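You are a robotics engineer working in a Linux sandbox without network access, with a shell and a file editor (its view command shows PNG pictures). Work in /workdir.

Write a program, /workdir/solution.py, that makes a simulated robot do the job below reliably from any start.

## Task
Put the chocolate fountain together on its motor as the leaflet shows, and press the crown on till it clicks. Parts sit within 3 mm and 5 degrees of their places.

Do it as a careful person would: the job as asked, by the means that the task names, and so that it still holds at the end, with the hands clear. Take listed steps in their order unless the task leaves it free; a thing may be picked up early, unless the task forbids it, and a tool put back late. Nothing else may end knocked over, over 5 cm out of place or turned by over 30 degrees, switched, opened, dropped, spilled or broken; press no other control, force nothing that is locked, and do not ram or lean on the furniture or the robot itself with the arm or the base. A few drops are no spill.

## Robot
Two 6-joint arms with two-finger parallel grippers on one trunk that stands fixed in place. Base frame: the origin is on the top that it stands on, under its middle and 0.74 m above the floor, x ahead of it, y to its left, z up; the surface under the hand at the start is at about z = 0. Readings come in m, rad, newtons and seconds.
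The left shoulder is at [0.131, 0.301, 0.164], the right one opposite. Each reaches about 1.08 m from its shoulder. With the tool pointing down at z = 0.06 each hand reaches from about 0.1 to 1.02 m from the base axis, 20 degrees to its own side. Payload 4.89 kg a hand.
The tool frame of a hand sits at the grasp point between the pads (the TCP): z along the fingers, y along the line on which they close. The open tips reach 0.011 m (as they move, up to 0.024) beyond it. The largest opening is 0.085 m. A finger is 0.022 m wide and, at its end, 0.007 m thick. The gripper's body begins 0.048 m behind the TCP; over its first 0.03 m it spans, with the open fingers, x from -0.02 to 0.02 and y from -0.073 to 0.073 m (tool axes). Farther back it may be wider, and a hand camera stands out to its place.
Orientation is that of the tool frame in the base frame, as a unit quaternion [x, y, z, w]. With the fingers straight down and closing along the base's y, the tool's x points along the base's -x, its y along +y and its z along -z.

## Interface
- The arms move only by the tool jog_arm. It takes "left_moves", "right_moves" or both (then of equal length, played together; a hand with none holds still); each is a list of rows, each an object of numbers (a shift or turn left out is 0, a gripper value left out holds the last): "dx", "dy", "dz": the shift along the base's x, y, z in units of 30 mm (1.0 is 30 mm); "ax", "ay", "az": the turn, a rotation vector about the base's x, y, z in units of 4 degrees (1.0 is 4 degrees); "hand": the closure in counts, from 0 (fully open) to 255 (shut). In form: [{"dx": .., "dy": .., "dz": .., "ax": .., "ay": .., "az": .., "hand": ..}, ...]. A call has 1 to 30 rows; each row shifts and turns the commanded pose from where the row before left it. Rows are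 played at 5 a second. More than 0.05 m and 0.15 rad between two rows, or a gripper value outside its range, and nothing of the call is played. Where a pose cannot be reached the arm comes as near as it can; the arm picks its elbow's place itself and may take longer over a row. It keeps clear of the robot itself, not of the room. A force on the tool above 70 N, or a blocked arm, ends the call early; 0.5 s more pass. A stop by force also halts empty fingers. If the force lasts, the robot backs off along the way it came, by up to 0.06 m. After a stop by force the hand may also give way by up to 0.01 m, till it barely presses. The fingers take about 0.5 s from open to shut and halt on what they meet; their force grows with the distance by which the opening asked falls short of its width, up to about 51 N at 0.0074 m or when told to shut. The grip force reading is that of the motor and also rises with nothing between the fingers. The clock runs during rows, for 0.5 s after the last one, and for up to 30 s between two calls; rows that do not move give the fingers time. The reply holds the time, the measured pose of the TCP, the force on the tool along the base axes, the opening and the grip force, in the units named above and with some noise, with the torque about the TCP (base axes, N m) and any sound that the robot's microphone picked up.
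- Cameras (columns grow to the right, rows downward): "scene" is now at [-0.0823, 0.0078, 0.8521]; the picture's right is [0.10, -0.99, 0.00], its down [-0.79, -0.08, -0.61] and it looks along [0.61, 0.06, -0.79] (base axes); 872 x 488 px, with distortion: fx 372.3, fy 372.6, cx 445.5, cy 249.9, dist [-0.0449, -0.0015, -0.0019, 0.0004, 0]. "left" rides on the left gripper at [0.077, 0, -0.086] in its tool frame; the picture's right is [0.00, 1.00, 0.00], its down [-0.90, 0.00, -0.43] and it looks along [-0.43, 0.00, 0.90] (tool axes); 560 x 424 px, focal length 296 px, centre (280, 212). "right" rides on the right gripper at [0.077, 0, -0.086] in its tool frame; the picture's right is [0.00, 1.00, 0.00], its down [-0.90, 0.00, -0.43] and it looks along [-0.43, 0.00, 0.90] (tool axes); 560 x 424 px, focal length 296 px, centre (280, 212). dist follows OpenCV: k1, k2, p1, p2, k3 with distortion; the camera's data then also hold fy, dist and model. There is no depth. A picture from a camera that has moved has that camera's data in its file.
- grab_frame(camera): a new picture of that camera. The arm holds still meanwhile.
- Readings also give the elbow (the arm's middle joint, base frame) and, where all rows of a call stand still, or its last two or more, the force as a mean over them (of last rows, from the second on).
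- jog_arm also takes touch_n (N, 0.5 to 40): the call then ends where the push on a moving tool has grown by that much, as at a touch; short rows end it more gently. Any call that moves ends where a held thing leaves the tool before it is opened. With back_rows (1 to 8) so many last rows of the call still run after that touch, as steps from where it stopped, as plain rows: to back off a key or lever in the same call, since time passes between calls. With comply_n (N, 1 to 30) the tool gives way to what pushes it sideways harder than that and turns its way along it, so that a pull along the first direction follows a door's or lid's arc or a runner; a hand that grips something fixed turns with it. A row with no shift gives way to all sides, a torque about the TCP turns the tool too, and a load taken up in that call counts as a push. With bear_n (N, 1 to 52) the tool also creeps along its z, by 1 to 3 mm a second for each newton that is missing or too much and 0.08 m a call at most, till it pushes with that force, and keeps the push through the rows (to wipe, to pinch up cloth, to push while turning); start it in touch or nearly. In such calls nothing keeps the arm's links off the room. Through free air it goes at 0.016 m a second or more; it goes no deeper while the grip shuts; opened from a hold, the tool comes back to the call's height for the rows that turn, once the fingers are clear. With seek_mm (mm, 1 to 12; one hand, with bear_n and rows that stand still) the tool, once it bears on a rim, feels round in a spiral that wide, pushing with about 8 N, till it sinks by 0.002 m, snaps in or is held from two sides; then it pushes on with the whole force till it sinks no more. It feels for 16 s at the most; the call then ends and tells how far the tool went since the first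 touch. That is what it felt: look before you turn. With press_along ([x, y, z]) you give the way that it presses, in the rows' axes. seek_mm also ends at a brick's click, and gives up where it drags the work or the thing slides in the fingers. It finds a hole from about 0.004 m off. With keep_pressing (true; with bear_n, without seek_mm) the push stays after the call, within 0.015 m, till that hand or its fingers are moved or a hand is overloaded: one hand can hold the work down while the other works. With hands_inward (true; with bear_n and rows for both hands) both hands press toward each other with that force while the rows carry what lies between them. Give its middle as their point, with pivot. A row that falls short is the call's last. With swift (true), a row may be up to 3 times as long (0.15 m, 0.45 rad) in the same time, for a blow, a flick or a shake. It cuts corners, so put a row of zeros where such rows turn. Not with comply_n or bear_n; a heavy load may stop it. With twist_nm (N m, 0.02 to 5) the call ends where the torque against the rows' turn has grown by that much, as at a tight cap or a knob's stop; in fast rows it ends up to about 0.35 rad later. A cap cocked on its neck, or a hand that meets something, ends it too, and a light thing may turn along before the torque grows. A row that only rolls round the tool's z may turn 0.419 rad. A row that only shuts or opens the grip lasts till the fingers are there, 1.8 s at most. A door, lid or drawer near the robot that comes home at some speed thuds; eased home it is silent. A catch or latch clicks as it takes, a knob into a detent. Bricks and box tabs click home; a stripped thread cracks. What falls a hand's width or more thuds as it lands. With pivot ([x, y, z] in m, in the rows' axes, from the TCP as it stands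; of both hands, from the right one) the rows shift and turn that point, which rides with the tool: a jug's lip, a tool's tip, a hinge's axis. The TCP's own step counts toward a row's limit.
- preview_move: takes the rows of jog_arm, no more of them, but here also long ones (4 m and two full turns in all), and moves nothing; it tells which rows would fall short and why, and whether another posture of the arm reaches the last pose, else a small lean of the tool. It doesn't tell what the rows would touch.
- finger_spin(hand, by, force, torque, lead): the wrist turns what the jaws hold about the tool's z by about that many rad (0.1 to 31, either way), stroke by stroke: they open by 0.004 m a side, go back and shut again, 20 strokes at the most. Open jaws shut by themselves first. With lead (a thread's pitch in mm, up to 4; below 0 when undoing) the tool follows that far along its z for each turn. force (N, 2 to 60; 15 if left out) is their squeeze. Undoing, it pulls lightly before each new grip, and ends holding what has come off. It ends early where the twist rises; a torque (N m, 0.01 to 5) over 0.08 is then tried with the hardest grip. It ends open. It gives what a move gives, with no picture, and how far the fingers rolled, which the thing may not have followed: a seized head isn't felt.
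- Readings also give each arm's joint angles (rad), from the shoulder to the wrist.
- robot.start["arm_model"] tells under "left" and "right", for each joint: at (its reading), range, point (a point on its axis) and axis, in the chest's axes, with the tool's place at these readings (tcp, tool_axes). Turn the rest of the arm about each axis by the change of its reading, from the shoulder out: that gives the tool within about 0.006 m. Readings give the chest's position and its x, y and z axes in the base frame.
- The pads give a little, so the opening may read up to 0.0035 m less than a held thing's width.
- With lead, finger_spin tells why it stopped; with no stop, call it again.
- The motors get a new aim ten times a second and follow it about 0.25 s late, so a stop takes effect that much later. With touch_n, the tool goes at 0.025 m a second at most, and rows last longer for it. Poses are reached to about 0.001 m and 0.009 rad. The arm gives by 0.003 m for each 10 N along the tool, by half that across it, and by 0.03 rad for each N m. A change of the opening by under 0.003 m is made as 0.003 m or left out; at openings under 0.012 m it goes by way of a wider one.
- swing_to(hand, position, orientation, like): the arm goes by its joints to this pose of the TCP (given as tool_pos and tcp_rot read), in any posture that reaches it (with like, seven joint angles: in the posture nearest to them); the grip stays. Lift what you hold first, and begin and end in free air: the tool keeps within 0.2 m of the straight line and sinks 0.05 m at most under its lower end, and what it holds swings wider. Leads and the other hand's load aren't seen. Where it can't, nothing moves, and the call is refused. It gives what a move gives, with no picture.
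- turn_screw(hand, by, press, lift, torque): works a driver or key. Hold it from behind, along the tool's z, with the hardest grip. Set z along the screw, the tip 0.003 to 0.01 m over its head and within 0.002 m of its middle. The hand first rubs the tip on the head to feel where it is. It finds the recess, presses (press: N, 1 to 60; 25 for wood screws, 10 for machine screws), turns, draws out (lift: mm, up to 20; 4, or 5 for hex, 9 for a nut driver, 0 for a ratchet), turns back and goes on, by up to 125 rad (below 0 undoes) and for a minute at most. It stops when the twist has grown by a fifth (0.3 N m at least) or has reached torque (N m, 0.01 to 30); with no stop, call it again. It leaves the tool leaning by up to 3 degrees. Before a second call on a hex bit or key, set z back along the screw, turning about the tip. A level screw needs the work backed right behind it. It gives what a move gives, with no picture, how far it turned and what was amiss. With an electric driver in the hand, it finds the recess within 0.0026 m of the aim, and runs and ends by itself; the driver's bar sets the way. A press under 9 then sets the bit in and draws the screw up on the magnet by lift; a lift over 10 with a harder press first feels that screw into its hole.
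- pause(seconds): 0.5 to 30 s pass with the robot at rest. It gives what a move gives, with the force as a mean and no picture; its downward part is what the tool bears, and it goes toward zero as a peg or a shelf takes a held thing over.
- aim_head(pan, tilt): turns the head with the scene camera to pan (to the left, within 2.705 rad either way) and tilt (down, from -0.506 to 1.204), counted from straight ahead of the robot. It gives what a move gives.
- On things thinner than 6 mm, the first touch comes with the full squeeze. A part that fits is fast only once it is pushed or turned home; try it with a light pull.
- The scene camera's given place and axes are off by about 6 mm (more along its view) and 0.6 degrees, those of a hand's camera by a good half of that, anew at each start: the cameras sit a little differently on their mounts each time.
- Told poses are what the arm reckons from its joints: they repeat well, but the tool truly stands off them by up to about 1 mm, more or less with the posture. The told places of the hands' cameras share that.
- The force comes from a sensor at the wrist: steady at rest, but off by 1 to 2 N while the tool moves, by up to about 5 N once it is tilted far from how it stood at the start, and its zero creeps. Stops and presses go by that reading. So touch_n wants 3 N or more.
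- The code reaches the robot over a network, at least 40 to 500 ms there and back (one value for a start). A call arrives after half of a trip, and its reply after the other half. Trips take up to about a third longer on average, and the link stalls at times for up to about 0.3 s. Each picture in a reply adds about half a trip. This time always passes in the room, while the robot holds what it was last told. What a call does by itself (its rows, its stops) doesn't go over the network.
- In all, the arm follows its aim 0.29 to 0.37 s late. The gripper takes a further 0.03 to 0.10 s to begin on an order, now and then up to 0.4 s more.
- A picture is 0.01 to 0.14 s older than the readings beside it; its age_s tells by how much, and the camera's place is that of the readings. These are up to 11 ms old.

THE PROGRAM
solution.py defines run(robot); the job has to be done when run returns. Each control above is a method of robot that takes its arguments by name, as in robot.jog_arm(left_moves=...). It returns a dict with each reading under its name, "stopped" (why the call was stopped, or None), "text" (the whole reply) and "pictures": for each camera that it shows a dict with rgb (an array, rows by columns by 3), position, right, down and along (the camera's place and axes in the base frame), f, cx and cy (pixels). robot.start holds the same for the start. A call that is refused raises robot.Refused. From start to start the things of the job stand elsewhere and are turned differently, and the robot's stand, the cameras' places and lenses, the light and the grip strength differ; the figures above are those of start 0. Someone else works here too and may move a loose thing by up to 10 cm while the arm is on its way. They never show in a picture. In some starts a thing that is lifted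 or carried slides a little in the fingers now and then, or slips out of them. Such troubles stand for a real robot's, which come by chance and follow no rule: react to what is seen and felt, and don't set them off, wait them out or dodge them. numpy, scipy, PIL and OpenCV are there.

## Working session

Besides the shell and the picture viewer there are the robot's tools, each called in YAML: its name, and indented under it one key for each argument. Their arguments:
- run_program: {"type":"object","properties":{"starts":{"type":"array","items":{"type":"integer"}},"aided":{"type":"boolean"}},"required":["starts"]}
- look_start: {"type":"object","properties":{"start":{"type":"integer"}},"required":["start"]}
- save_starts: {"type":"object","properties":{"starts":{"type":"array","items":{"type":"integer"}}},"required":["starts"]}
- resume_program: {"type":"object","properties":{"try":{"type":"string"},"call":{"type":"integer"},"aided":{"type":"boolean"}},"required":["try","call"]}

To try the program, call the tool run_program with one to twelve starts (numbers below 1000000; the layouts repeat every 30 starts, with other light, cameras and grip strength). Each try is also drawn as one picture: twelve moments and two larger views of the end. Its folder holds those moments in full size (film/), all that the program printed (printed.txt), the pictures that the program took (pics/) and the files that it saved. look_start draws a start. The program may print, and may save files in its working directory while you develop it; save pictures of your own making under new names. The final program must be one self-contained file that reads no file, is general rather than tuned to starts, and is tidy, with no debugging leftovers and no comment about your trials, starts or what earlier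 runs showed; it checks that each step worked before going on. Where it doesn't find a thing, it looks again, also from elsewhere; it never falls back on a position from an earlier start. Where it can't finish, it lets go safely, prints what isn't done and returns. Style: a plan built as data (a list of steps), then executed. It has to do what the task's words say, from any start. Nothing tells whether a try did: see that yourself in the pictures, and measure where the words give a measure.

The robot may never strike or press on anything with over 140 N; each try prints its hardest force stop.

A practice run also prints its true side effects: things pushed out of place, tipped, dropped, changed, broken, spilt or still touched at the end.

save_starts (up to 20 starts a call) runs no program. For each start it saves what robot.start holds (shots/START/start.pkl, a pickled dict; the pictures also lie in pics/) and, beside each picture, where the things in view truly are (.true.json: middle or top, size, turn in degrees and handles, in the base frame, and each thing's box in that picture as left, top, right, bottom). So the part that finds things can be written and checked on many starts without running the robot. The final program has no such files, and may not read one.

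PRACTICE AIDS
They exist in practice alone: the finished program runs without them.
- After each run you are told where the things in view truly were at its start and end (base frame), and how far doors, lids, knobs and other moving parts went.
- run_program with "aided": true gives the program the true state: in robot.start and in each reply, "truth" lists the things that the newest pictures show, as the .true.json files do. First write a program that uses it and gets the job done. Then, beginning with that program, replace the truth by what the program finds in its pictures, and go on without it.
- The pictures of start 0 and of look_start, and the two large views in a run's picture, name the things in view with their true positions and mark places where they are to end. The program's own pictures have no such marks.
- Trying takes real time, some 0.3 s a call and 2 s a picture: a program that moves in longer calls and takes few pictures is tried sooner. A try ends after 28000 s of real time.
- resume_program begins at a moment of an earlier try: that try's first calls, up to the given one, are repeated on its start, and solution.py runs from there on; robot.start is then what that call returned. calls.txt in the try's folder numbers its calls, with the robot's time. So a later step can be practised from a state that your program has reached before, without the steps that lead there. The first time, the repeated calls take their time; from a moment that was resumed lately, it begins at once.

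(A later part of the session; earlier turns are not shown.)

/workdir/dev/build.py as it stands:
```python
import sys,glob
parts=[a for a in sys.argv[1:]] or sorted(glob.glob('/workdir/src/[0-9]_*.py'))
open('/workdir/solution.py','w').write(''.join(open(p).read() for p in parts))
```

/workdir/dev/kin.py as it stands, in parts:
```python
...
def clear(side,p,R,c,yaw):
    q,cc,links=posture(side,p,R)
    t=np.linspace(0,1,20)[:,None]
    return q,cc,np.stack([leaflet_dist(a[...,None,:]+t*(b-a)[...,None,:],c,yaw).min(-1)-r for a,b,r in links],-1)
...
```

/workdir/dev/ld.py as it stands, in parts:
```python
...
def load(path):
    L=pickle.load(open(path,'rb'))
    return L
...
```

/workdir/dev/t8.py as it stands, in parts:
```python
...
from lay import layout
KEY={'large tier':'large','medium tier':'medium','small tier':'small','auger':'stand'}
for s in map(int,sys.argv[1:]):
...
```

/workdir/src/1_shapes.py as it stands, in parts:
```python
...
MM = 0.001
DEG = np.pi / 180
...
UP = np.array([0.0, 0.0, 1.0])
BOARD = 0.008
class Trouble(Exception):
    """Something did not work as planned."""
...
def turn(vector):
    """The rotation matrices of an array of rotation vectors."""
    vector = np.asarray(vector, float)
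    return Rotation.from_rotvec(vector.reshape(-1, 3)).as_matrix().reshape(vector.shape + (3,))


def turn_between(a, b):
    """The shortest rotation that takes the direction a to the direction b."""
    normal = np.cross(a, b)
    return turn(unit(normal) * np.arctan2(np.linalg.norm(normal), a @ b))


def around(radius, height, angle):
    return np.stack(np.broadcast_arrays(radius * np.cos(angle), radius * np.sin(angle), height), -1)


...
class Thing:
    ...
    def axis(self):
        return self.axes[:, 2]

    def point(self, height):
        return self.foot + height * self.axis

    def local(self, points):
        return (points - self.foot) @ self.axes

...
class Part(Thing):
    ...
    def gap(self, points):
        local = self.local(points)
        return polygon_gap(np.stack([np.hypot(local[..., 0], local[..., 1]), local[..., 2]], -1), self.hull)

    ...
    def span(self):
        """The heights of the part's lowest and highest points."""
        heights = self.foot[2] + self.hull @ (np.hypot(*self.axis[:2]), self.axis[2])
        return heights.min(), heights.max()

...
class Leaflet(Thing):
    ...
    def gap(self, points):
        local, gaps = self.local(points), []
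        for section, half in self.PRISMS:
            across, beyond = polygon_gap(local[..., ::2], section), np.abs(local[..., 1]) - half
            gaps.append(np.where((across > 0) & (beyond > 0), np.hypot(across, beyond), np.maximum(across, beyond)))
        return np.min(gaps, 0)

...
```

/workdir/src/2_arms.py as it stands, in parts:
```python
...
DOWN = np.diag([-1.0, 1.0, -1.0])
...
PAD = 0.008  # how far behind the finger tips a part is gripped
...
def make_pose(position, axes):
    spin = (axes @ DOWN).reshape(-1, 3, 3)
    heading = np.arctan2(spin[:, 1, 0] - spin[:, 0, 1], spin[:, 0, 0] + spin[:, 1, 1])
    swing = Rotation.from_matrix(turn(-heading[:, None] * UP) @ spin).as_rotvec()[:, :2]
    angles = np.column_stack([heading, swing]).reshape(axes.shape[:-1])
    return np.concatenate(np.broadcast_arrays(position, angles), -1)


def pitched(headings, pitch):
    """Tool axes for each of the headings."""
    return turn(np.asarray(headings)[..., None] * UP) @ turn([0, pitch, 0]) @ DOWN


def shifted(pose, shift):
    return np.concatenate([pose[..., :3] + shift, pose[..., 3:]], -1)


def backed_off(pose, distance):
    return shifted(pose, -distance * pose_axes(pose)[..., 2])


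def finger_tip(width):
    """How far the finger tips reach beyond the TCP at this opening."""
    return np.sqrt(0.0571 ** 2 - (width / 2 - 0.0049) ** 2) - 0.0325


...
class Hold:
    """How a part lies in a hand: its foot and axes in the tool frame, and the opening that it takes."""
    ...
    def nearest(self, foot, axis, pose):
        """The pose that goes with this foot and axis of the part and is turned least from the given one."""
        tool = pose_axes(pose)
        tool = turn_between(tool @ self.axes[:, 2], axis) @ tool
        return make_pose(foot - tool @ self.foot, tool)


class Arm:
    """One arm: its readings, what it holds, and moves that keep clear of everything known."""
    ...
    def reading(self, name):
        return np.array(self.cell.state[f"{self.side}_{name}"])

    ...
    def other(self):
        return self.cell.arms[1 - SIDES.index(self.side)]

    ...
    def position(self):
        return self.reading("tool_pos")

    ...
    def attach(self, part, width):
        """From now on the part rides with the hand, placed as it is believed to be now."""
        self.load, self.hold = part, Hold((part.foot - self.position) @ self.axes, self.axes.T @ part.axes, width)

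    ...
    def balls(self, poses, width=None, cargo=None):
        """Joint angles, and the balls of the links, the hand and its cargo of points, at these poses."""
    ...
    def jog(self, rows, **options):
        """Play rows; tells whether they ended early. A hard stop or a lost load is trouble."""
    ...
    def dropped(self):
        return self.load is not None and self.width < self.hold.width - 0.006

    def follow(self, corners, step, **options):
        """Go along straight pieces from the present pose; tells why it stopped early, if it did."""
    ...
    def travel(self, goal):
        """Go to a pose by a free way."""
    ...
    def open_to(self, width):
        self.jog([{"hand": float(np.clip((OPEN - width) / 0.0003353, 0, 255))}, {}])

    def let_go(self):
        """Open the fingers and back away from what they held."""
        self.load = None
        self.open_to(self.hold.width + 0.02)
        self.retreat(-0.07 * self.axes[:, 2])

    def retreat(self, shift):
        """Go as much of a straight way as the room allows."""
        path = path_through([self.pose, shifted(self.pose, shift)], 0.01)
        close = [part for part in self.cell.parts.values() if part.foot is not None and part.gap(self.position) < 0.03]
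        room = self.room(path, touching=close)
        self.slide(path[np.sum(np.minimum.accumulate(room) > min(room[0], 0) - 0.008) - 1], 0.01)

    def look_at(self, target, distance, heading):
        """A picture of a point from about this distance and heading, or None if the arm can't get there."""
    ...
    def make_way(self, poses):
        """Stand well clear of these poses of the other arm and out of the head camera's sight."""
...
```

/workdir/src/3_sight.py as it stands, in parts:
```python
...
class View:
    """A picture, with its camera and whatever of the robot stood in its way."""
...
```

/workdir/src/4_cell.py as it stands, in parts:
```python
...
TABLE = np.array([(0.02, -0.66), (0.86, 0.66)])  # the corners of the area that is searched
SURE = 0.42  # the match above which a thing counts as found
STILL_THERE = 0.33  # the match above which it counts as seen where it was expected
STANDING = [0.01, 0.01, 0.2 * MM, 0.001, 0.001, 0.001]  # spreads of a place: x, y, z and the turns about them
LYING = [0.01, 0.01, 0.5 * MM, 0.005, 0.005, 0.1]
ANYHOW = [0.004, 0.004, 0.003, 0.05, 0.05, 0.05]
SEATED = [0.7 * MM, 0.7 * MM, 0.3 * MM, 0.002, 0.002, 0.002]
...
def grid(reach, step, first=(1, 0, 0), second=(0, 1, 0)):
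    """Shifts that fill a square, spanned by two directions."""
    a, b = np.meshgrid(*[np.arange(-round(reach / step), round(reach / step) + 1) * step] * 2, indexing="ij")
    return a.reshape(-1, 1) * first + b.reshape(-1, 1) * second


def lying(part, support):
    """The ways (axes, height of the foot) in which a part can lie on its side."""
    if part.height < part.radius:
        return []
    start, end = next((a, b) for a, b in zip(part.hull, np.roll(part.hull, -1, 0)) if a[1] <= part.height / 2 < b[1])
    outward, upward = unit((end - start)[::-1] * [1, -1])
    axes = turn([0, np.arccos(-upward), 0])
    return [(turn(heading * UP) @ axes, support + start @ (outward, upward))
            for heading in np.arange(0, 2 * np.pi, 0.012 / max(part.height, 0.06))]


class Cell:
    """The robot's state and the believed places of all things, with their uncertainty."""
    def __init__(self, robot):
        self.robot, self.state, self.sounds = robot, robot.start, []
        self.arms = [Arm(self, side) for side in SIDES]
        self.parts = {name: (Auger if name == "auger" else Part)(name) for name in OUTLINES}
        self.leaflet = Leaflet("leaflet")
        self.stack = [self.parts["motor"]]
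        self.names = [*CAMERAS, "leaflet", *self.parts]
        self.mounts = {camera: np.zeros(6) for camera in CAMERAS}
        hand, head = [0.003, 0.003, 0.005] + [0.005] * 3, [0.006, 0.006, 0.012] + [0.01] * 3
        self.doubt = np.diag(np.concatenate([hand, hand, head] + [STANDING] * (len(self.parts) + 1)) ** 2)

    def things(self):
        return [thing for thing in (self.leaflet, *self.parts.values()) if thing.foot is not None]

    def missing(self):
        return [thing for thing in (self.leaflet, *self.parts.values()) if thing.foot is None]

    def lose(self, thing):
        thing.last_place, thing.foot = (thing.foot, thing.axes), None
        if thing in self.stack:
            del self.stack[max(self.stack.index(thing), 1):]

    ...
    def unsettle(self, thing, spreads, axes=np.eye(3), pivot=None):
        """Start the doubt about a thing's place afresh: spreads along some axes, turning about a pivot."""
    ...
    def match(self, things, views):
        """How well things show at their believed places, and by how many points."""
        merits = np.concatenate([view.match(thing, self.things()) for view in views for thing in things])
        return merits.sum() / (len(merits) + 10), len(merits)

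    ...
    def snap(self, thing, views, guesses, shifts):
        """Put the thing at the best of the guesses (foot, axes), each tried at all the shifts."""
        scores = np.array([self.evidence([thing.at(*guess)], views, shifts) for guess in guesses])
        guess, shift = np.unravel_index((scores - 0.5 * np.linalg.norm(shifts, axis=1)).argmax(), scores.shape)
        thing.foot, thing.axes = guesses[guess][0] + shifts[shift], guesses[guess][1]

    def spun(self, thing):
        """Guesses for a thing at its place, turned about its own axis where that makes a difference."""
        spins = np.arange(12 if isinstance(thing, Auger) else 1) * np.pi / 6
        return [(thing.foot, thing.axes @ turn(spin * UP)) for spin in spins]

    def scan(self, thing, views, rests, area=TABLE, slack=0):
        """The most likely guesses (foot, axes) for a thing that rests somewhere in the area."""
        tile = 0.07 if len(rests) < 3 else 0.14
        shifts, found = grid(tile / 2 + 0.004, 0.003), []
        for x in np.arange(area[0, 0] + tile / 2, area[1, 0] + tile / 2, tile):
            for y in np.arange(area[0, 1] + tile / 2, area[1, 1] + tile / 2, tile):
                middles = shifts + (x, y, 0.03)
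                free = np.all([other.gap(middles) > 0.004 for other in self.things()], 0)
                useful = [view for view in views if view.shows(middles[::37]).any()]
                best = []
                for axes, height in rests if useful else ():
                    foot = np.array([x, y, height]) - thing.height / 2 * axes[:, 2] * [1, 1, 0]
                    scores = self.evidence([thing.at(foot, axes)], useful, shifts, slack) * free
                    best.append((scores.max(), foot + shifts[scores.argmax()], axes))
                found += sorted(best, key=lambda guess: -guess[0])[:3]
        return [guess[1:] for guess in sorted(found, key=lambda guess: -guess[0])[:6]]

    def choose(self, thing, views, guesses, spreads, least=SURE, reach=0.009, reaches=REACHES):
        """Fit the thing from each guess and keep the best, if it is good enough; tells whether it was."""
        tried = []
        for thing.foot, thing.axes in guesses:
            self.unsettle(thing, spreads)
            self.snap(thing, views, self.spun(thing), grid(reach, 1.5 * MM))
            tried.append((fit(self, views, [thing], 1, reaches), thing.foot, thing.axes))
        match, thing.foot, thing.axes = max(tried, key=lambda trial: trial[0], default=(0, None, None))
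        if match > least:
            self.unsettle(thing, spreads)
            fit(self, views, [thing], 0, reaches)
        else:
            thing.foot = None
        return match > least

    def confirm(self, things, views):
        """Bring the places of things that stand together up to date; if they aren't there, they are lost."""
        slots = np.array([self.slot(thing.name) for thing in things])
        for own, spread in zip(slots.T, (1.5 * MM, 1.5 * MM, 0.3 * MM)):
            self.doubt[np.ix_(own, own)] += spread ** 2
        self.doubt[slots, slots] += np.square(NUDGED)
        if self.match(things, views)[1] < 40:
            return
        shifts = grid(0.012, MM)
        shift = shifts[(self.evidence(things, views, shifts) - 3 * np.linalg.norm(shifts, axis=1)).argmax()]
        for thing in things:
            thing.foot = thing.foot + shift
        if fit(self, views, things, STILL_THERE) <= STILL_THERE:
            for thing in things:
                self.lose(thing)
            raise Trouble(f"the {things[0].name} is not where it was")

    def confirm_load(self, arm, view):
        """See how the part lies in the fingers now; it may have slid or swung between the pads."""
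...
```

```bash
cd /workdir && python - <<'E'
s=open('src/4_cell.py').read()
s=s.replace('''def lying(part, support):
    """The ways (axes, height of the foot) in which a part can lie on its side."""
''','''def lying(part, support):
    """The ways (axes, height of the foot, spreads) in which a part can lie on its side."""
''').replace("support + start @ (outward, upward))\n","support + start @ (outward, upward), LYING)\n")
s=s.replace('''"""The most likely guesses (foot, axes) for a thing that rests somewhere in the area."""''','''"""The most likely guesses (foot, axes, spreads) for a thing that rests somewhere in the area."""''')
s=s.replace("for axes, height in rests if useful","for axes, height, spreads in rests if useful").replace("foot + shifts[scores.argmax()], axes))","foot + shifts[scores.argmax()], axes, spreads))")
s=s.replace("def scan(self, thing, views, rests, area=TABLE, slack=0):","def scan(self, thing, views, rests, area):").replace("useful, shifts, slack) * free","useful, shifts, self.rough()) * free")
i,j=s.index('    def choose(self'),s.index('    def confirm(self')
s=s[:i]+'''    def choose(self, thing, views, guesses, least):
        """Fit the thing from each guess and keep the best, if it is good enough; tells whether it was."""
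        tried, reaches = [], (6, 5) * self.rough() + REACHES
        for thing.foot, thing.axes, spreads in guesses:
            self.snap(thing, views, self.spun(thing), grid(0.009 if spreads[0] > MM else 0, 1.5 * MM))
            self.unsettle(thing, spreads)
            tried.append((fit(self, views, [thing], 1, reaches) + 0.03 * (spreads is not ANYHOW), thing.foot, thing.axes, spreads))
        match, thing.foot, thing.axes, spreads = max(tried, key=lambda trial: trial[0], default=(0, None, None, None))
        if match > least:
            self.unsettle(thing, spreads)
            fit(self, views, [thing], 0, reaches)
        else:
            thing.foot = None
        return match > least

'''+s[j:]
s=s.replace('''    def lose(self, thing):''','''    def rough(self):
        """Whether too few things are known yet to tell how the cameras sit."""
        return len(self.things()) < 2

    def lose(self, thing):''')
s=s.replace("SURE = 0.42","SURE = 0.45")
s=s.replace('''    def things(self):
        return [thing for thing in (self.leaflet, *self.parts.values()) if thing.foot is not None]

    def missing(self):
        return [thing for thing in (self.leaflet, *self.parts.values()) if thing.foot is None]
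''','''    def things(self):
        return [thing for thing in (self.leaflet, *self.parts.values()) if thing.foot is not None]

    def named(self, name):
        return self.parts.get(name, self.leaflet)
''')
open('src/4_cell.py','w').write(s)
E
cat > src/5_job.py <<'E'
# ---------------------------------------------------------------------------------------------
# The steps. Each tells whether it is done; running it either gets it done or raises Trouble.

@dataclass
class Find:
    """Find the things whose places are not known, with more and more effort."""
    names: tuple

    def __str__(self):
        return "find all things"

    def missing(self, cell):
        return [cell.named(name) for name in self.names if cell.named(name).foot is None]

    def done(self, cell):
        return not self.missing(cell)

    def run(self, cell):
        views = []
        for effort in range(4):
            views += self.look(cell, effort)
            for thing in self.missing(cell):
                self.seek(cell, thing, views, effort)
            if self.done(cell):
                return
        raise Trouble("not found: " + ", ".join(thing.name for thing in self.missing(cell)))

    def look(self, cell, effort):
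        """New pictures of where the first missing thing was last seen, or of the whole table."""
        last, views = self.missing(cell)[0].last_place, []
        free = [arm for arm in cell.arms if not arm.load]
        if last and effort < 3:
            target = last[0] * [1, 1, 0] + 0.03 * UP
            arm = min(free, key=lambda arm: np.linalg.norm(arm.position - target) + abs(effort - 1) * 0)
            for heading in (0, 110, -110):
                views.append(arm.look_at(target, 0.32 + 0.08 * effort, (heading + 55 * effort) * DEG))
            arm.make_way([make_pose(target + 0.2 * UP, DOWN)])
            views.append(cell.view("scene"))
        elif effort == 0:
            views = [cell.view(camera) for camera in CAMERAS]
            for arm in free:
                for pose in arm.pose + np.outer([110 * DEG, -110 * DEG], np.eye(6)[3]):
                    if arm.room(pose) > 0:
                        arm.follow([arm.pose, pose], 0.03)
                        views.append(cell.view(arm.side))
        else:
            for arm in free:
                outward = 1 if arm.side == "left" else -1
                for x, y in ((0.55, 0.35), (0.5, 0.05), (0.25, 0.2)):
                    views.append(arm.look_at(np.array([x, outward * y, 0]), 0.45, outward * effort * 100 * DEG))
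                arm.make_way([make_pose(np.array([0.5, 0, 0.3]), DOWN)])
            for pan in (0.5, -0.5, 0):
                cell.note(cell.robot.aim_head(pan=pan, tilt=1.0))
                views.append(cell.view("scene"))
        return [view for view in views if view]

    def seek(self, cell, thing, views, effort):
        area, least = TABLE, SURE - 0.02 * effort
        if thing is cell.leaflet:
            rests = [(turn(heading * DEG * UP), 0.0, LYING) for heading in range(0, 360, 3)]
            return cell.choose(thing, views, cell.scan(thing, views, rests, area * [0.7, 0.85]), 0.68 - 0.04 * effort)
        if thing.last_place and effort < 3:
            area = thing.last_place[0][:2] + np.array([[-0.14], [0.14]]) * (1 + effort)
        guesses = [(*thing.last_place, ANYHOW)] if thing.last_place else []
        guesses += [guess for step in PLAN if isinstance(step, Fit) and step.name == thing.name for guess in step.guesses(cell)]
        if thing.name == "auger":
            stand = cell.parts["stand"]
            if stand.foot is not None and cell.choose(thing, views, [(stand.point(4 * MM), np.eye(3), SEATED)], STILL_THERE):
                return True
        for support in (BOARD, 0)[:1 + effort]:
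            guesses += cell.scan(thing, views, [(np.eye(3), support, STANDING)], area)
            if thing.last_place or effort > 1:
                guesses += cell.scan(thing, views, [(DOWN, support + thing.height, STANDING)], area)[:3]
                guesses += cell.scan(thing, views, lying(thing, support), area)
        return cell.choose(thing, views, guesses, least)


@dataclass
class Fit:
    """Put a part on its base. Lengths are given in mm and angles in degrees."""
    name: str
    base: str
    seat: float  # the height of the part's foot over that of the base
    gate: float  # how far over its seat the part enters the close fit
    grips: list  # (height on the part, width there, pitch of the hand), the best first

    def __str__(self):
        return f"put the {self.name} on the {self.base}"

    def place(self, cell, lift=0.0):
        base = cell.parts[self.base]
        return base.point((self.seat + self.gate) * MM) + (lift - self.gate * MM) * UP

    def rise(self, cell):
        """How far over its seat the part is clear of all that is stacked so far."""
        return max(part.span()[1] for part in cell.stack) + 0.02 - self.place(cell)[2]

    def guesses(self, cell):
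        """Where on its base the part could have come to rest."""
        if cell.parts[self.base].foot is None:
            return []
        return [(self.place(cell), np.eye(3), SEATED)] + [(self.place(cell, lift), np.eye(3), ANYHOW)
                                                          for lift in np.linspace(0, self.gate + 4, 5) * MM]

    def done(self, cell):
        return cell.parts[self.name] in cell.stack

    def seated(self, cell):
        part = cell.parts[self.name]
        return np.linalg.norm(part.foot - self.place(cell)) < 2.8 * MM and part.axis[2] > np.cos(4 * DEG)

    def run(self, cell):
        part = cell.parts[self.name]
        for arm in cell.arms:
            if arm.load not in (None, part):
                put_back(arm)
        arm = next((arm for arm in cell.arms if arm.load), None)
        if arm or not self.seated(cell):
            self.put(cell, arm or self.take(cell))
        if not self.seated(cell):
            raise Trouble(f"the {self.name} does not sit in its place")
        cell.stack.append(part)

    def seat_poses(self, cell, arm, hold):
        """The poses in which a hand could seat the part, and the least room on the way in and out."""
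        poses = hold.poses(self.place(cell), np.eye(3))
        over = shifted(poses, self.rise(cell) * UP)
        way = np.array([poses, backed_off(poses, 0.07), over, backed_off(over, 0.07)])
        return poses, arm.room(way, hold.width + 0.02, touching=[cell.parts[self.name], *cell.stack], alone=True).min(0)

    def plan_grip(self, cell):
        """The arm, hold and poses that leave the most room for taking the part and for seating it."""
        part, options = cell.parts[self.name], []
        touching, lift = surroundings(cell, part)
        for arm in cell.arms:
            for rank, (height, width, pitch) in enumerate(self.grips):
                axes = pitched(0, pitch * DEG).T
                hold = Hold((finger_tip(width * MM) - PAD) * UP - height * MM * axes[:, 2], axes, width * MM)
                takes = hold.poses(part.foot, part.axes)
                way = np.array([takes, backed_off(takes, 0.04), backed_off(takes, 0.08), shifted(takes, lift * UP)])
                take_room = arm.room(way, hold.width + 0.02, touching=touching, alone=True).min(0)[:, None]
                puts, put_room = self.seat_poses(cell, arm, hold)
                take_roll, put_roll = arm.balls(takes)[0][:, 5, None], arm.balls(puts)[0][:, 5]
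                room = np.minimum(take_room, put_room)
                merit = (take_room.clip(None, 0.025) + put_room.clip(None, 0.025) + 3 * room.clip(None, 0.008)
                         - 0.002 * np.abs(take_roll - put_roll) - 0.001 * np.abs(take_roll) - 0.003 * rank
                         + 0.01 * part.foot[1] * (1 if arm.side == "left" else -1))
                i, j = np.unravel_index(merit.argmax(), merit.shape)
                options.append((merit[i, j], room[i, j], arm, hold, takes[i], puts[j]))
        _, room, *grip = max(options, key=lambda option: option[0])
        if room < -0.006:
            raise Trouble(f"no grip can bring the {self.name} to its place")
        return grip

    def take(self, cell):
        part = cell.parts[self.name]
        arm, hold, take, put = self.plan_grip(cell)
        over = shifted(put, self.rise(cell) * UP)
        arm.other.make_way([take, backed_off(take, 0.08), put, over])
        arm.open_to(hold.width + 0.025)
        arm.travel(backed_off(over, 0.07))
        cell.confirm(cell.stack[:], [cell.view(arm.side)])
        grasp(arm, part, hold, take)
        return arm

    def put(self, cell, arm):
        part = arm.load
        poses, room = self.seat_poses(cell, arm, arm.hold)
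        merit = room.clip(None, 0.025) - 0.002 * np.abs(arm.balls(poses)[0][:, 5] - arm.balls(arm.pose)[0][5])
        put = poses[merit.argmax()]

        def aim(lift, offset=0):
            return arm.hold.nearest(self.place(cell, lift) + offset, UP, put)

        def look(*cameras):
            views = [cell.view(camera) for camera in cameras]
            cell.confirm_load(arm, views[0])
            cell.confirm(cell.stack[:], views)

        def settle(lift, offset=0):
            """Bring the part over its seat, and take out what the arm misses by."""
            if arm.slide(aim(lift, offset), 0.005, touch_n=5):
                raise Trouble(f"the {self.name} met something over its seat")
            for _ in range(4):
                miss = (self.place(cell) + offset - part.foot) * [1, 1, 0]
                if np.linalg.norm(miss) < 0.35 * MM:
                    break
                arm.slide(shifted(arm.pose, miss))

        def lower(lift, step):
            return arm.slide(shifted(arm.pose, (self.place(cell, lift) - part.foot) * UP), step, touch_n=4)

        arm.other.make_way([put, aim(self.rise(cell))])
        arm.travel(aim(self.rise(cell)))
        look(arm.side, "scene")
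        ready = (self.gate + 5) * MM
        if self.rise(cell) > ready + 0.02:
            settle(self.rise(cell) - 0.015)
        for offset in OFFSETS:
            settle(ready)
            look(arm.side)
            settle(ready, offset)
            touched = lower(self.gate * MM - 0.006, 0.001) or lower(0.005, 0.004) or lower(-0.005, 0.0012)
            height = (part.foot - self.place(cell))[2]
            if touched and height < 2.5 * MM:
                break
            arm.slide(shifted(arm.pose, (ready - height) * UP), 0.008)
        else:
            arm.slide(aim(self.rise(cell)), 0.008)
            put_back(arm)
            raise Trouble(f"the {self.name} does not go down to its seat")
        arm.let_go()
        part.foot, part.axes = self.place(cell), turn_between(part.axis, UP) @ part.axes
        cell.unsettle(part, SEATED)
        views = [cell.view(arm.side)]
        cell.confirm([*cell.stack, part], views)
        cell.confirm([part], views)


def surroundings(cell, part):
    """The things that a part stands in or on, with itself, and how far up it is clear of them."""
    skin = part.skin(part.foot, part.axes)
    close = [other for other in cell.parts.values() if other is not part and other.gap(skin).min() < 0.003]
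    return [part, *close], max([0.03] + [other.span()[1] + 0.02 - part.span()[0] for other in close])


def grasp(arm, part, hold, pose):
    """Go up to a part, looking on the way, take it and lift it."""
    cell = arm.cell
    arm.travel(backed_off(pose, 0.08))
    for distance in (0.035, 0, 0):
        cell.confirm([part], [cell.view(arm.side)])
        if arm.slide(backed_off(hold.nearest(part.foot, part.axis, pose), distance), 0.005, touch_n=4):
            raise Trouble(f"the fingers met something on their way to the {part.name}")
    arm.jog([{"hand": 255}, {}])
    if abs(arm.width - hold.width + 0.001) > 0.005:
        arm.open_to(hold.width + 0.025)
        raise Trouble(f"the fingers did not close on the {part.name} as planned")
    arm.origin, lift = arm.pose, surroundings(cell, part)[1]
    grip = part.point(part.local(arm.position)[2])
    part.foot = part.foot - arm.axes[:, 1] * ((grip - arm.position) @ arm.axes[:, 1])
    arm.attach(part, arm.width)
    arm.slide(shifted(arm.pose, lift * UP), 0.01)


def put_back(arm):
    """Set the held part down where it was taken from."""
    arm.other.make_way([arm.origin])
    arm.travel(shifted(arm.origin, 0.06 * UP))
    arm.slide(shifted(arm.origin, -0.005 * UP), 0.002, touch_n=4)
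    part = arm.load
    arm.let_go()
    arm.cell.lose(part)


@dataclass
class Press:
    """Press on a part's rim with both finger tips until it clicks. Lengths are given in mm."""
    name: str
    width: float
    most_force: float

    def __str__(self):
        return f"press the {self.name} on till it clicks"

    def done(self, cell):
        return any("snap" in sound or "click" in sound for sound in cell.sounds)

    def run(self, cell):
        part, width = cell.parts[self.name], self.width * MM
        hold = Hold((finger_tip(width) + part.height) * UP, DOWN, width)
        poses = hold.poses(part.foot, np.eye(3))
        way = np.array([poses, backed_off(poses, 0.05)])
        merits = [arm.room(way, width, touching=cell.stack, alone=True).min(0).clip(None, 0.02)
                  - 0.002 * np.linalg.norm(poses - arm.pose, axis=1) - 0.05 * np.linalg.norm(arm.position - part.foot)
                  for arm in cell.arms]
        side, heading = np.unravel_index(np.argmax(merits), np.shape(merits))
        arm, pose = cell.arms[side], poses[heading]
        arm.other.make_way([pose])
        arm.travel(backed_off(pose, 0.04))
        cell.confirm(cell.stack[:], [cell.view(arm.side)])
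        arm.open_to(width)
        pose = hold.nearest(part.foot, UP, pose)
        for _ in range(2):
            arm.slide(backed_off(pose, 0.008))
        resting = arm.reading("force")[2]
        touched, depth = arm.slide(backed_off(pose, -0.005), 0.0015, touch_n=4), 0
        while touched and not self.done(cell) and abs(arm.reading("force")[2] - resting) < self.most_force and depth < 0.035:
            arm.jog([{"dz": -0.04}] * 2)
            depth += 0.0024
        arm.jog([{"dz": (depth + 0.05) / 0.03 / 8}] * 8)
        if not self.done(cell):
            raise Trouble(f"the {self.name} did not click")


@dataclass
class Leave:
    """Look the whole stack over from two sides and take the hands away."""

    def __str__(self):
        return "look the fountain over and take the hands clear"

    def done(self, cell):
        return cell.finished

    def run(self, cell):
        middle = cell.stack[0].point(0.15)
        arm = min(cell.arms, key=lambda arm: np.linalg.norm(arm.position - middle))
        views = [view for heading in (1, -1) if (view := arm.look_at(middle, 0.3, heading))]
        for arm in cell.arms:
            arm.make_way([make_pose(middle + 0.15 * UP, DOWN)])
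        views.append(cell.view("scene"))
        for part in cell.stack[::-1]:
            cell.confirm([part], views)
        cell.finished = True


OFFSETS = [np.zeros(3)] * 2 + [around(radius * MM, 0, angle * DEG) for radius, first in ((1, 0), (2, 45))
                               for angle in range(first, 360, 90)]

PLAN = [
    Find(("motor", "basin", "stand", "large tier", "leaflet", "medium tier", "small tier", "tower", "crown", "auger")),
    Fit("basin", "motor", seat=56, gate=12, grips=[(26, 54, 0), (26, 54, -15), (26, 54, 15)]),
    Fit("tower", "basin", seat=14, gate=22, grips=[(132, 28, -25), (132, 28, -15), (132, 28, 0), (132, 28, -40)]),
    Fit("auger", "tower", seat=0, gate=150, grips=[(165, 12, -30), (165, 12, -45), (165, 12, 30), (165, 12, 45)]),
    Fit("large tier", "tower", seat=37, gate=30, grips=[(38, 48, 60)]),
    Fit("medium tier", "tower", seat=67, gate=30, grips=[(38, 43, 60)]),
    Fit("small tier", "tower", seat=95, gate=37, grips=[(38, 38, 60)]),
    Fit("crown", "tower", seat=139, gate=12, grips=[(22, 48, 0), (22, 48, 20), (22, 48, -20)]),
    Press("crown", width=38, most_force=55),
    Leave(),
]


def recover(cell):
    """After trouble: let go of nothing that is still held, and get the hands up and clear."""
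    for arm in cell.arms:
        if arm.dropped():
            part, arm.load = arm.load, None
            cell.lose(part)
            cell.note(cell.robot.pause(seconds=2))
            arm.let_go()
        elif not arm.load and arm.position[2] < 0.3:
            arm.retreat(-0.07 * arm.axes[:, 2])
        if arm.position[2] < 0.29:
            arm.retreat(min(0.3 - arm.position[2], 0.2) * UP)


def run(robot):
    cell, troubles = Cell(robot), [0] * len(PLAN)
    while pending := [number for number, step in enumerate(PLAN) if not step.done(cell)]:
        try:
            if sum(troubles):
                recover(cell) if cell.troubled else None
                cell.troubled = False
            if max(troubles) > 5:
                break
            PLAN[pending[0]].run(cell)
        except (Trouble, robot.Refused) as trouble:
            print(f"{PLAN[pending[0]]}: {trouble}")
            troubles[pending[0]] += 1
            cell.troubled = True
            if max(troubles) > 7:
                break
    for number in pending:
        print(f"not done: {PLAN[number]}")
E
sed -i 's/        self.stack = \[self.parts\["motor"\]\]/        self.stack, self.finished = [self.parts["motor"]], False/' src/4_cell.py
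cat > dev/trace.py <<'E'


# ======== development trace (never part of the final program) ========
import pickle, time, builtins, traceback
np.set_printoptions(precision=1, suppress=True, linewidth=200)
TN={'motor':'fountain motor','basin':'fountain basin','tower':'fountain tower','auger':'fountain auger','large tier':'large fountain tier','medium tier':'medium fountain tier','small tier':'small fountain tier','crown':'fountain crown','stand':'auger stand','leaflet':'fountain leaflet'}
DEV=dict(T={},log=[],cell=None,tag='',fits=[])
def P(*a): builtins.print(f"{DEV['cell'].state['time_s']:5.0f}",*a)
_note,_view,_fit,_run=Cell.note,Cell.view,fit,run
def note(self,rep):
    DEV['cell']=self; r=_note(self,rep)
    if rep.get('heard'): P('  heard',rep['heard'])
    if rep.get('stopped') and 'as was asked' not in rep['stopped']: P('  STOP',rep['stopped'][:100])
    for t in rep.get('truth') or []:
        o=DEV['T'].get(t['name']); DEV['T'][t['name']]=t
        if o and np.linalg.norm(np.array(o['centre'])-t['centre'])>.006 and not any(a.load and TN[a.load.name]==t['name'] for a in self.arms) and DEV.get('last')!=t['name']: P('  MOVED',t['name'],o['centre'],t['centre'],t['tilt'])
    for a in self.arms:
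        if a.load: DEV['last']=TN[a.load.name]
    return r
def view(self,camera):
    rep=self.note(self.robot.grab_frame(camera=camera)); p=dict(rep['pictures'][camera]); v=View(self,camera,p); p['rgb']=cv2.imencode('.png',p['rgb'])[1]; v.number=len(DEV['log'])
    DEV['log'].append(dict(tag=DEV['tag'],cam=camera,pic=p,state={k:x for k,x in self.state.items() if k not in('pictures','text','truth')},T=dict(DEV['T']),
        places={t.name:(t.foot,t.axes) for t in self.things()},mounts=dict(self.mounts),doubt=self.doubt.copy(),stack=[t.name for t in self.stack],load=[a.load and (a.load.name,a.hold.foot,a.hold.axes,a.hold.width) for a in self.arms]))
    return v
def err(t):
    T=DEV['T'].get(TN[t.name])
    if T is None: return '?'
    return f"{(t.point(t.height/2)-T['centre'])*1e3} tilt {np.degrees(np.arccos(np.clip(t.axis[2],-1,1))):.1f}/{T['tilt']}"
def fit(cell,views,things,least,reaches=REACHES):
    before=things[-1].foot; m=_fit(cell,views,things,least,reaches)
    if least<1:
        t=things[min(2,len(things)-1)]
        P(f"  fit v{views[0].number} {t.name}{'+' if len(things)>1 else ''} {m:.2f}/{cell.match(things,views)[1]} err {err(t)}",' '.join(f'{x:.2f}' for x in sorted(DEV['fits'])[::-1][:4])); DEV['fits']=[]
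    else: DEV['fits'].append(m)
    return m
def traced(cls):
    f=cls.run
    def g(self,cell):
        DEV['cell']=cell; DEV['tag']=str(self); P('==',self,f'cpu {time.process_time():.0f}'); return f(self,cell)
    cls.run=g
for c_ in (Find,Fit,Press,Leave): traced(c_)
_pg=Fit.plan_grip
def plan_grip(self,cell):
    g=_pg(self,cell); P('  grip',g[0].side,g[2][3:]/DEG,g[3][3:]/DEG); return g
Fit.plan_grip=plan_grip
_slide=Arm.slide
def slide(self,goal,step=0.015,**o):
    r=_slide(self,goal,step,**o)
    if r:
        st=[s for s in PLAN if isinstance(s,Fit) and self.load and s.name==self.load.name]
        P('  touch',(self.load.foot-st[0].place(self.cell))*1e3 if st else (self.position-goal[:3])*1e3,self.reading('force'))
    return r
Arm.slide=slide
Cell.note,Cell.view=note,view
def print(*a): P('!!',*a)
def run(robot):
    try: _run(robot)
    except Exception: traceback.print_exc(); builtins.print(traceback.format_exc())
    finally:
        pickle.dump(DEV['log'],open('log.pkl','wb')); P('END',f'cpu {time.process_time():.0f}',len(DEV['log']),'pictures')
E
python dev/build.py src/[0-9]_*.py dev/trace.py && python -c "import solution"
```

```text
(no output)
```

run_program:
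  starts: [0]
  aided: true

```text
start 0: the program ran to its end; ended at 452 s after 233 calls; force stops 0; side effects: none; picture: runs/013_start0/film.png
truly, at the start (base frame, m): fountain motor middle [0.5, 0.07, 0.042], turned 90.0 degrees; fountain basin middle [0.486, -0.18, 0.028], turned 90.0 degrees; fountain tower middle [0.659, 0.033, 0.083], turned 93.0 degrees; fountain auger middle [0.626, -0.29, 0.097], turned 90.0 degrees; large fountain tier middle [0.511, 0.43, 0.026], turned 73.0 degrees; medium fountain tier middle [0.649, 0.21, 0.026], turned 168.0 degrees; small fountain tier middle [0.402, 0.212, 0.026], turned 66.0 degrees; fountain crown middle [0.687, 0.423, 0.022], turned -119.0 degrees; grey prep board middle [0.54, 0.07, 0.004], turned 90.0 degrees; fountain leaflet middle [0.229, -0.094, 0.133], turned 90.0 degrees; auger stand middle [0.626, -0.29, 0.026], turned 90.0 degrees
truly, at the end (base frame, m): fountain motor middle [0.5, 0.07, 0.042], turned 90.0 degrees; fountain basin middle [0.501, 0.069, 0.084], turned 109.0 degrees; fountain tower middle [0.502, 0.07, 0.153], turned 93.0 degrees; fountain auger middle [0.503, 0.07, 0.163], turned 128.0 degrees; large fountain tier middle [0.501, 0.069, 0.133], turned 43.0 degrees; medium fountain tier middle [0.502, 0.07, 0.163], turned 148.0 degrees; small fountain tier middle [0.501, 0.07, 0.191], turned 46.0 degrees; fountain crown middle [0.502, 0.07, 0.23], turned -157.0 degrees; fountain leaflet middle [0.229, -0.094, 0.133], turned 90.0 degrees; auger stand middle [0.626, -0.29, 0.026], turned 90.0 degrees
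ilt 0.1/0 
  314   fit v46 medium tier 0.69/361 err [ 0.4 -0.1  1. ] tilt 0.0/0 
  314 == put the small tier on the tower cpu 107
  314   grip left [50.  0. 60.] [30. -0. 60.]
  319   fit v47 tower+ 0.73/723 err [-0.4 -0.3  1. ] tilt 0.1/0 
  322   fit v48 small tier 0.74/328 err [-0.1 -1.2  0.3] tilt 0.0/0 
  326   fit v49 small tier 0.74/413 err [-0.2 -0.9  0.7] tilt 0.0/0 
  329   fit v50 small tier 0.72/458 err [-0.1 -0.6  1.1] tilt 0.0/0 
  338   fit v51 small tier 0.74/298 err [-0.   0.5  1.4] tilt 0.2/0 0.74 0.74
  338   fit v51 tower+ 0.61/506 err [-1.   0.2  0.7] tilt 0.1/0 
  350   fit v53 small tier 0.72/297 err [0.3 0.  1.4] tilt 0.4/0 0.72 0.72
  350   fit v53 tower+ 0.66/118 err [-0.8  0.   0.7] tilt 0.1/0 
  360   touch [-0.4  0.5  0.7] [-2.6  0.1  1.2]
  364   fit v54 tower+ 0.76/785 err [-0.3 -0.   0.9] tilt 0.1/0 
  364   fit v54 small tier 0.74/285 err [0. 0. 1.] tilt 0.1/0 
  364 == put the crown on the tower cpu 110
  364   grip left [10.  0.  0.] [-30.   0.   0.]
  371   fit v55 tower+ 0.71/851 err [-1.6  0.1  0.7] tilt 0.1/0 
  376   fit v56 crown 0.77/267 err [-1.3 -0.9 -0.2] tilt 0.0/0 
  379   fit v57 crown 0.76/346 err [-1.3 -0.8 -0.4] tilt 0.0/0 
  382   fit v58 crown 0.70/464 err [-1.  -0.7 -0.3] tilt 0.0/0 
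  393   fit v59 crown 0.73/441 err [-0.8 -0.  -0.5] tilt 0.4/0 0.73 0.73
  393   fit v59 tower+ 0.68/1294 err [-1.5  0.4  0.4] tilt 0.1/0 
  401   fit v61 crown 0.72/432 err [-0.3  0.1 -0.5] tilt 0.2/0 0.72 0.72
  401   fit v61 tower+ 0.72/871 err [-1.2  0.2  0.3] tilt 0.1/0 
  416   touch [ 0.1 -0.2 -0.2] [ 0.8 -0.2  1.3]
  420   fit v62 tower+ 0.74/947 err [-1.2  0.   0.5] tilt 0.1/0 
  420   fit v62 crown 0.80/256 err [-0.1 -0.3 -0.2] tilt 0.0/0 
  420 == press the crown on till it clicks cpu 114
  422   fit v63 tower+ 0.73/992 err [-1.2  0.2  0.5] tilt 0.1/0 
  430   touch [0.2 0.2 5.2] [ 0.2 -0.4  0.9]
  436   heard snap
  437   STOP stopped in row 4 (left hand): the held thing left the tool; the commanded pose is now the measured o
  437 == look the fountain over and take the hands clear cpu 115
  451   fit v64 crown 0.75/484 err [-0.6 -0.3 -0.1] tilt 0.1/0 
  451   fit v64 small tier 0.56/369 err [-0.6 -0.3  0.7] tilt 0.0/0 
  451   fit v64 medium tier 0.49/212 err [-0.4 -0.1  0.3] tilt 0.0/0 
  451   fit v64 large tier 0.84/243 err [-0.3  0.1  0.5] tilt 0.1/0 
  451   fit v64 auger 0.63/117 err [-0.8 -0.1 -0.5] tilt 0.1/0 
  451   fit v64 basin 0.78/665 err [-0.4  0.2  0.4] tilt 0.0/0 
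  451 END cpu 116 67 pictures
```

```bash
cd /workdir && head -62 runs/013_start0/printed.txt | cut -c1-110
```

```text
    0 == find all things cpu 0
   28   fit v0 motor 0.75/2044 err [-0.5 -0.5 -0. ] tilt 0.0/0 0.75 0.75 0.23 0.20
   28   fit v0 basin 0.69/1412 err [-0.6 -1.1  0.1] tilt 0.0/0 0.69 0.69 0.21 0.21
   28   fit v0 stand 0.73/194 err [-0.2 -0.2  0. ] tilt 0.0/0 0.73 0.33 0.33 0.25
   28   fit v0 large tier 0.49/965 err [-3.9 -1.4  0. ] tilt 0.0/0 0.49 0.46 0.27 0.27
   28   fit v0 leaflet 0.75/598 err [-1.1 -0.1  0.4] tilt 0.7/0 0.75 0.54 0.53 0.50
   28   fit v0 medium tier 0.71/544 err [-1.8 -0.  -0.1] tilt 0.0/0 0.71 0.71 0.26 0.25
   28   fit v0 small tier 0.71/535 err [-1.8 -0.9 -0. ] tilt 0.0/0 0.71 0.28 0.26 0.22
   28   fit v0 tower 0.70/839 err [0.2 0.4 0. ] tilt 0.0/0 0.70 0.70 0.69 0.69
   28   fit v0 crown 0.70/346 err [-1.6  0.  -0. ] tilt 0.0/0 0.70 0.31 0.23 0.22
   28   fit v0 auger 0.49/169 err [-0.1  0.2  0. ] tilt 0.0/0 0.49
   28 == put the basin on the motor cpu 92
   28   grip right [10.  0.  0.] [30.  0.  0.]
   65   fit v7 motor 0.73/824 err [-0.1 -0.9  0. ] tilt 0.0/0 
   68   fit v8 basin 0.78/939 err [-0.7 -0.9  0.2] tilt 0.0/0 
   71   fit v9 basin 0.82/1096 err [-0.8 -0.8  0.4] tilt 0.0/0 
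   74   fit v10 basin 0.79/1029 err [-0.6 -0.7  0.5] tilt 0.1/0 
   83   fit v11 basin 0.78/1024 err [ 0.3 -0.4 -0.1] tilt 0.4/0 0.78 0.78
   83   fit v11 motor 0.57/114 err [ 1.4 -1.  -0.1] tilt 0.0/0 
   86   fit v13 basin 0.78/1023 err [ 0.1 -0.1  0.3] tilt 0.1/0 0.78 0.78
   95   touch [-0.3 -0.1  0.2] [ 0.5  0.2 -1.4]
   99   fit v14 basin+ 0.73/963 err [0.  0.1 0.2] tilt 0.0/0 
   99   fit v14 basin 0.73/954 err [0.  0.1 0.2] tilt 0.0/0 
   99 == put the tower on the basin cpu 95
   99   grip left [-20.   0. -25.] [-20.  -0. -25.]
  109   fit v15 basin+ 0.73/536 err [-3.1  0.  -0.1] tilt 0.1/0 
  111   fit v16 tower 0.65/391 err [-2.5 -1.  -0.2] tilt 0.1/0 
  114   fit v17 tower 0.65/471 err [-2.5 -1.2 -0.2] tilt 0.1/0 
  118   fit v18 tower 0.63/568 err [-2.4 -1.3 -0.1] tilt 0.1/0 
  126   fit v19 tower 0.52/506 err [-1.7  0.5 -0. ] tilt 0.2/1 0.52 0.41
  126   fit v19 basin+ 0.73/753 err [-2.4  0.6 -0.2] tilt 0.1/0 
  129   fit v21 tower 0.67/506 err [-2.3  0.6 -0.7] tilt 0.6/1 0.67 0.47
  129   fit v21 basin+ 0.76/509 err [-2.2  1.1 -0.3] tilt 0.1/0 
  138   touch [0.6 0.4 0.1] [ 1.5  0.  -0.3]
  143   fit v22 tower+ 0.73/885 err [-2.5 -0.3 -0.4] tilt 0.0/0 
  143   fit v22 tower 0.67/366 err [-2.4 -0.3 -0.4] tilt 0.1/0 
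  143 == put the auger on the tower cpu 97
  143   grip right [ -3.2  -0.  -30. ] [ 30.   0. -30.]
  152   fit v23 tower+ 0.63/314 err [-0.1 -1.2 -0.4] tilt 0.1/0 
  156   fit v24 auger 0.45/260 err [-1.9 -0.6  0.1] tilt 0.1/0 
  160   fit v25 auger 0.48/323 err [-1.6 -0.4  0.2] tilt 0.1/0 
  162   fit v26 auger 0.52/385 err [-2.2 -0.4  0.3] tilt 0.1/0 
  173   fit v27 auger 0.48/409 err [-1.6 -0.7 -0.3] tilt 0.3/0 0.49 0.48
  173   fit v27 tower+ 0.61/643 err [-0.6 -0.9 -0.3] tilt 0.1/0 
  180   fit v29 auger 0.51/416 err [-1.7 -1.6  0.3] tilt 0.6/0 0.52 0.51
  180   fit v29 tower+ 0.62/297 err [-0.3 -1.4 -0.2] tilt 0.1/0 
  201   touch [ 0.2 -0.3  0.9] [ 0.1 -0.4  0. ]
  205   fit v30 tower+ 0.68/792 err [-1.3 -1.1  0.1] tilt 0.1/0 
  205   fit v30 auger 0.62/44 err [-3.  -1.9  0.2] tilt 0.0/0 
  205 == put the large tier on the tower cpu 100
  205   grip left [60. -0. 60.] [20.  0. 60.]
  215   fit v31 tower+ 0.69/663 err [-0.  -0.6  0.9] tilt 0.1/0 
  220   fit v32 large tier 0.74/533 err [-0.  -0.9  0.7] tilt 0.0/0 
  223   fit v33 large tier 0.80/571 err [ 0.2 -1.2  1.2] tilt 0.0/0 
  226   fit v34 large tier 0.80/494 err [ 0.3 -1.2  1.6] tilt 0.0/0 
  237   fit v35 large tier 0.77/429 err [-0.2  0.1  1.2] tilt 0.2/0 0.77 0.77
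  237   fit v35 tower+ 0.63/467 err [-0.8  0.2  0.5] tilt 0.1/0 
  250   fit v37 large tier 0.73/252 err [ 0.3 -0.3  2.1] tilt 0.4/0 0.74 0.73
  250   fit v37 tower+ 0.64/365 err [-0.3 -0.2  0.8] tilt 0.0/0 
  261   touch [-0.4 -0.4  0.7] [-3.6  0.1  1. ]
  265   fit v38 tower+ 0.74/1062 err [-0.3 -0.5  0.9] tilt 0.0/0 
  265   fit v38 large tier 0.74/384 err [ 0.7 -0.   1.1] tilt 0.0/0 
```

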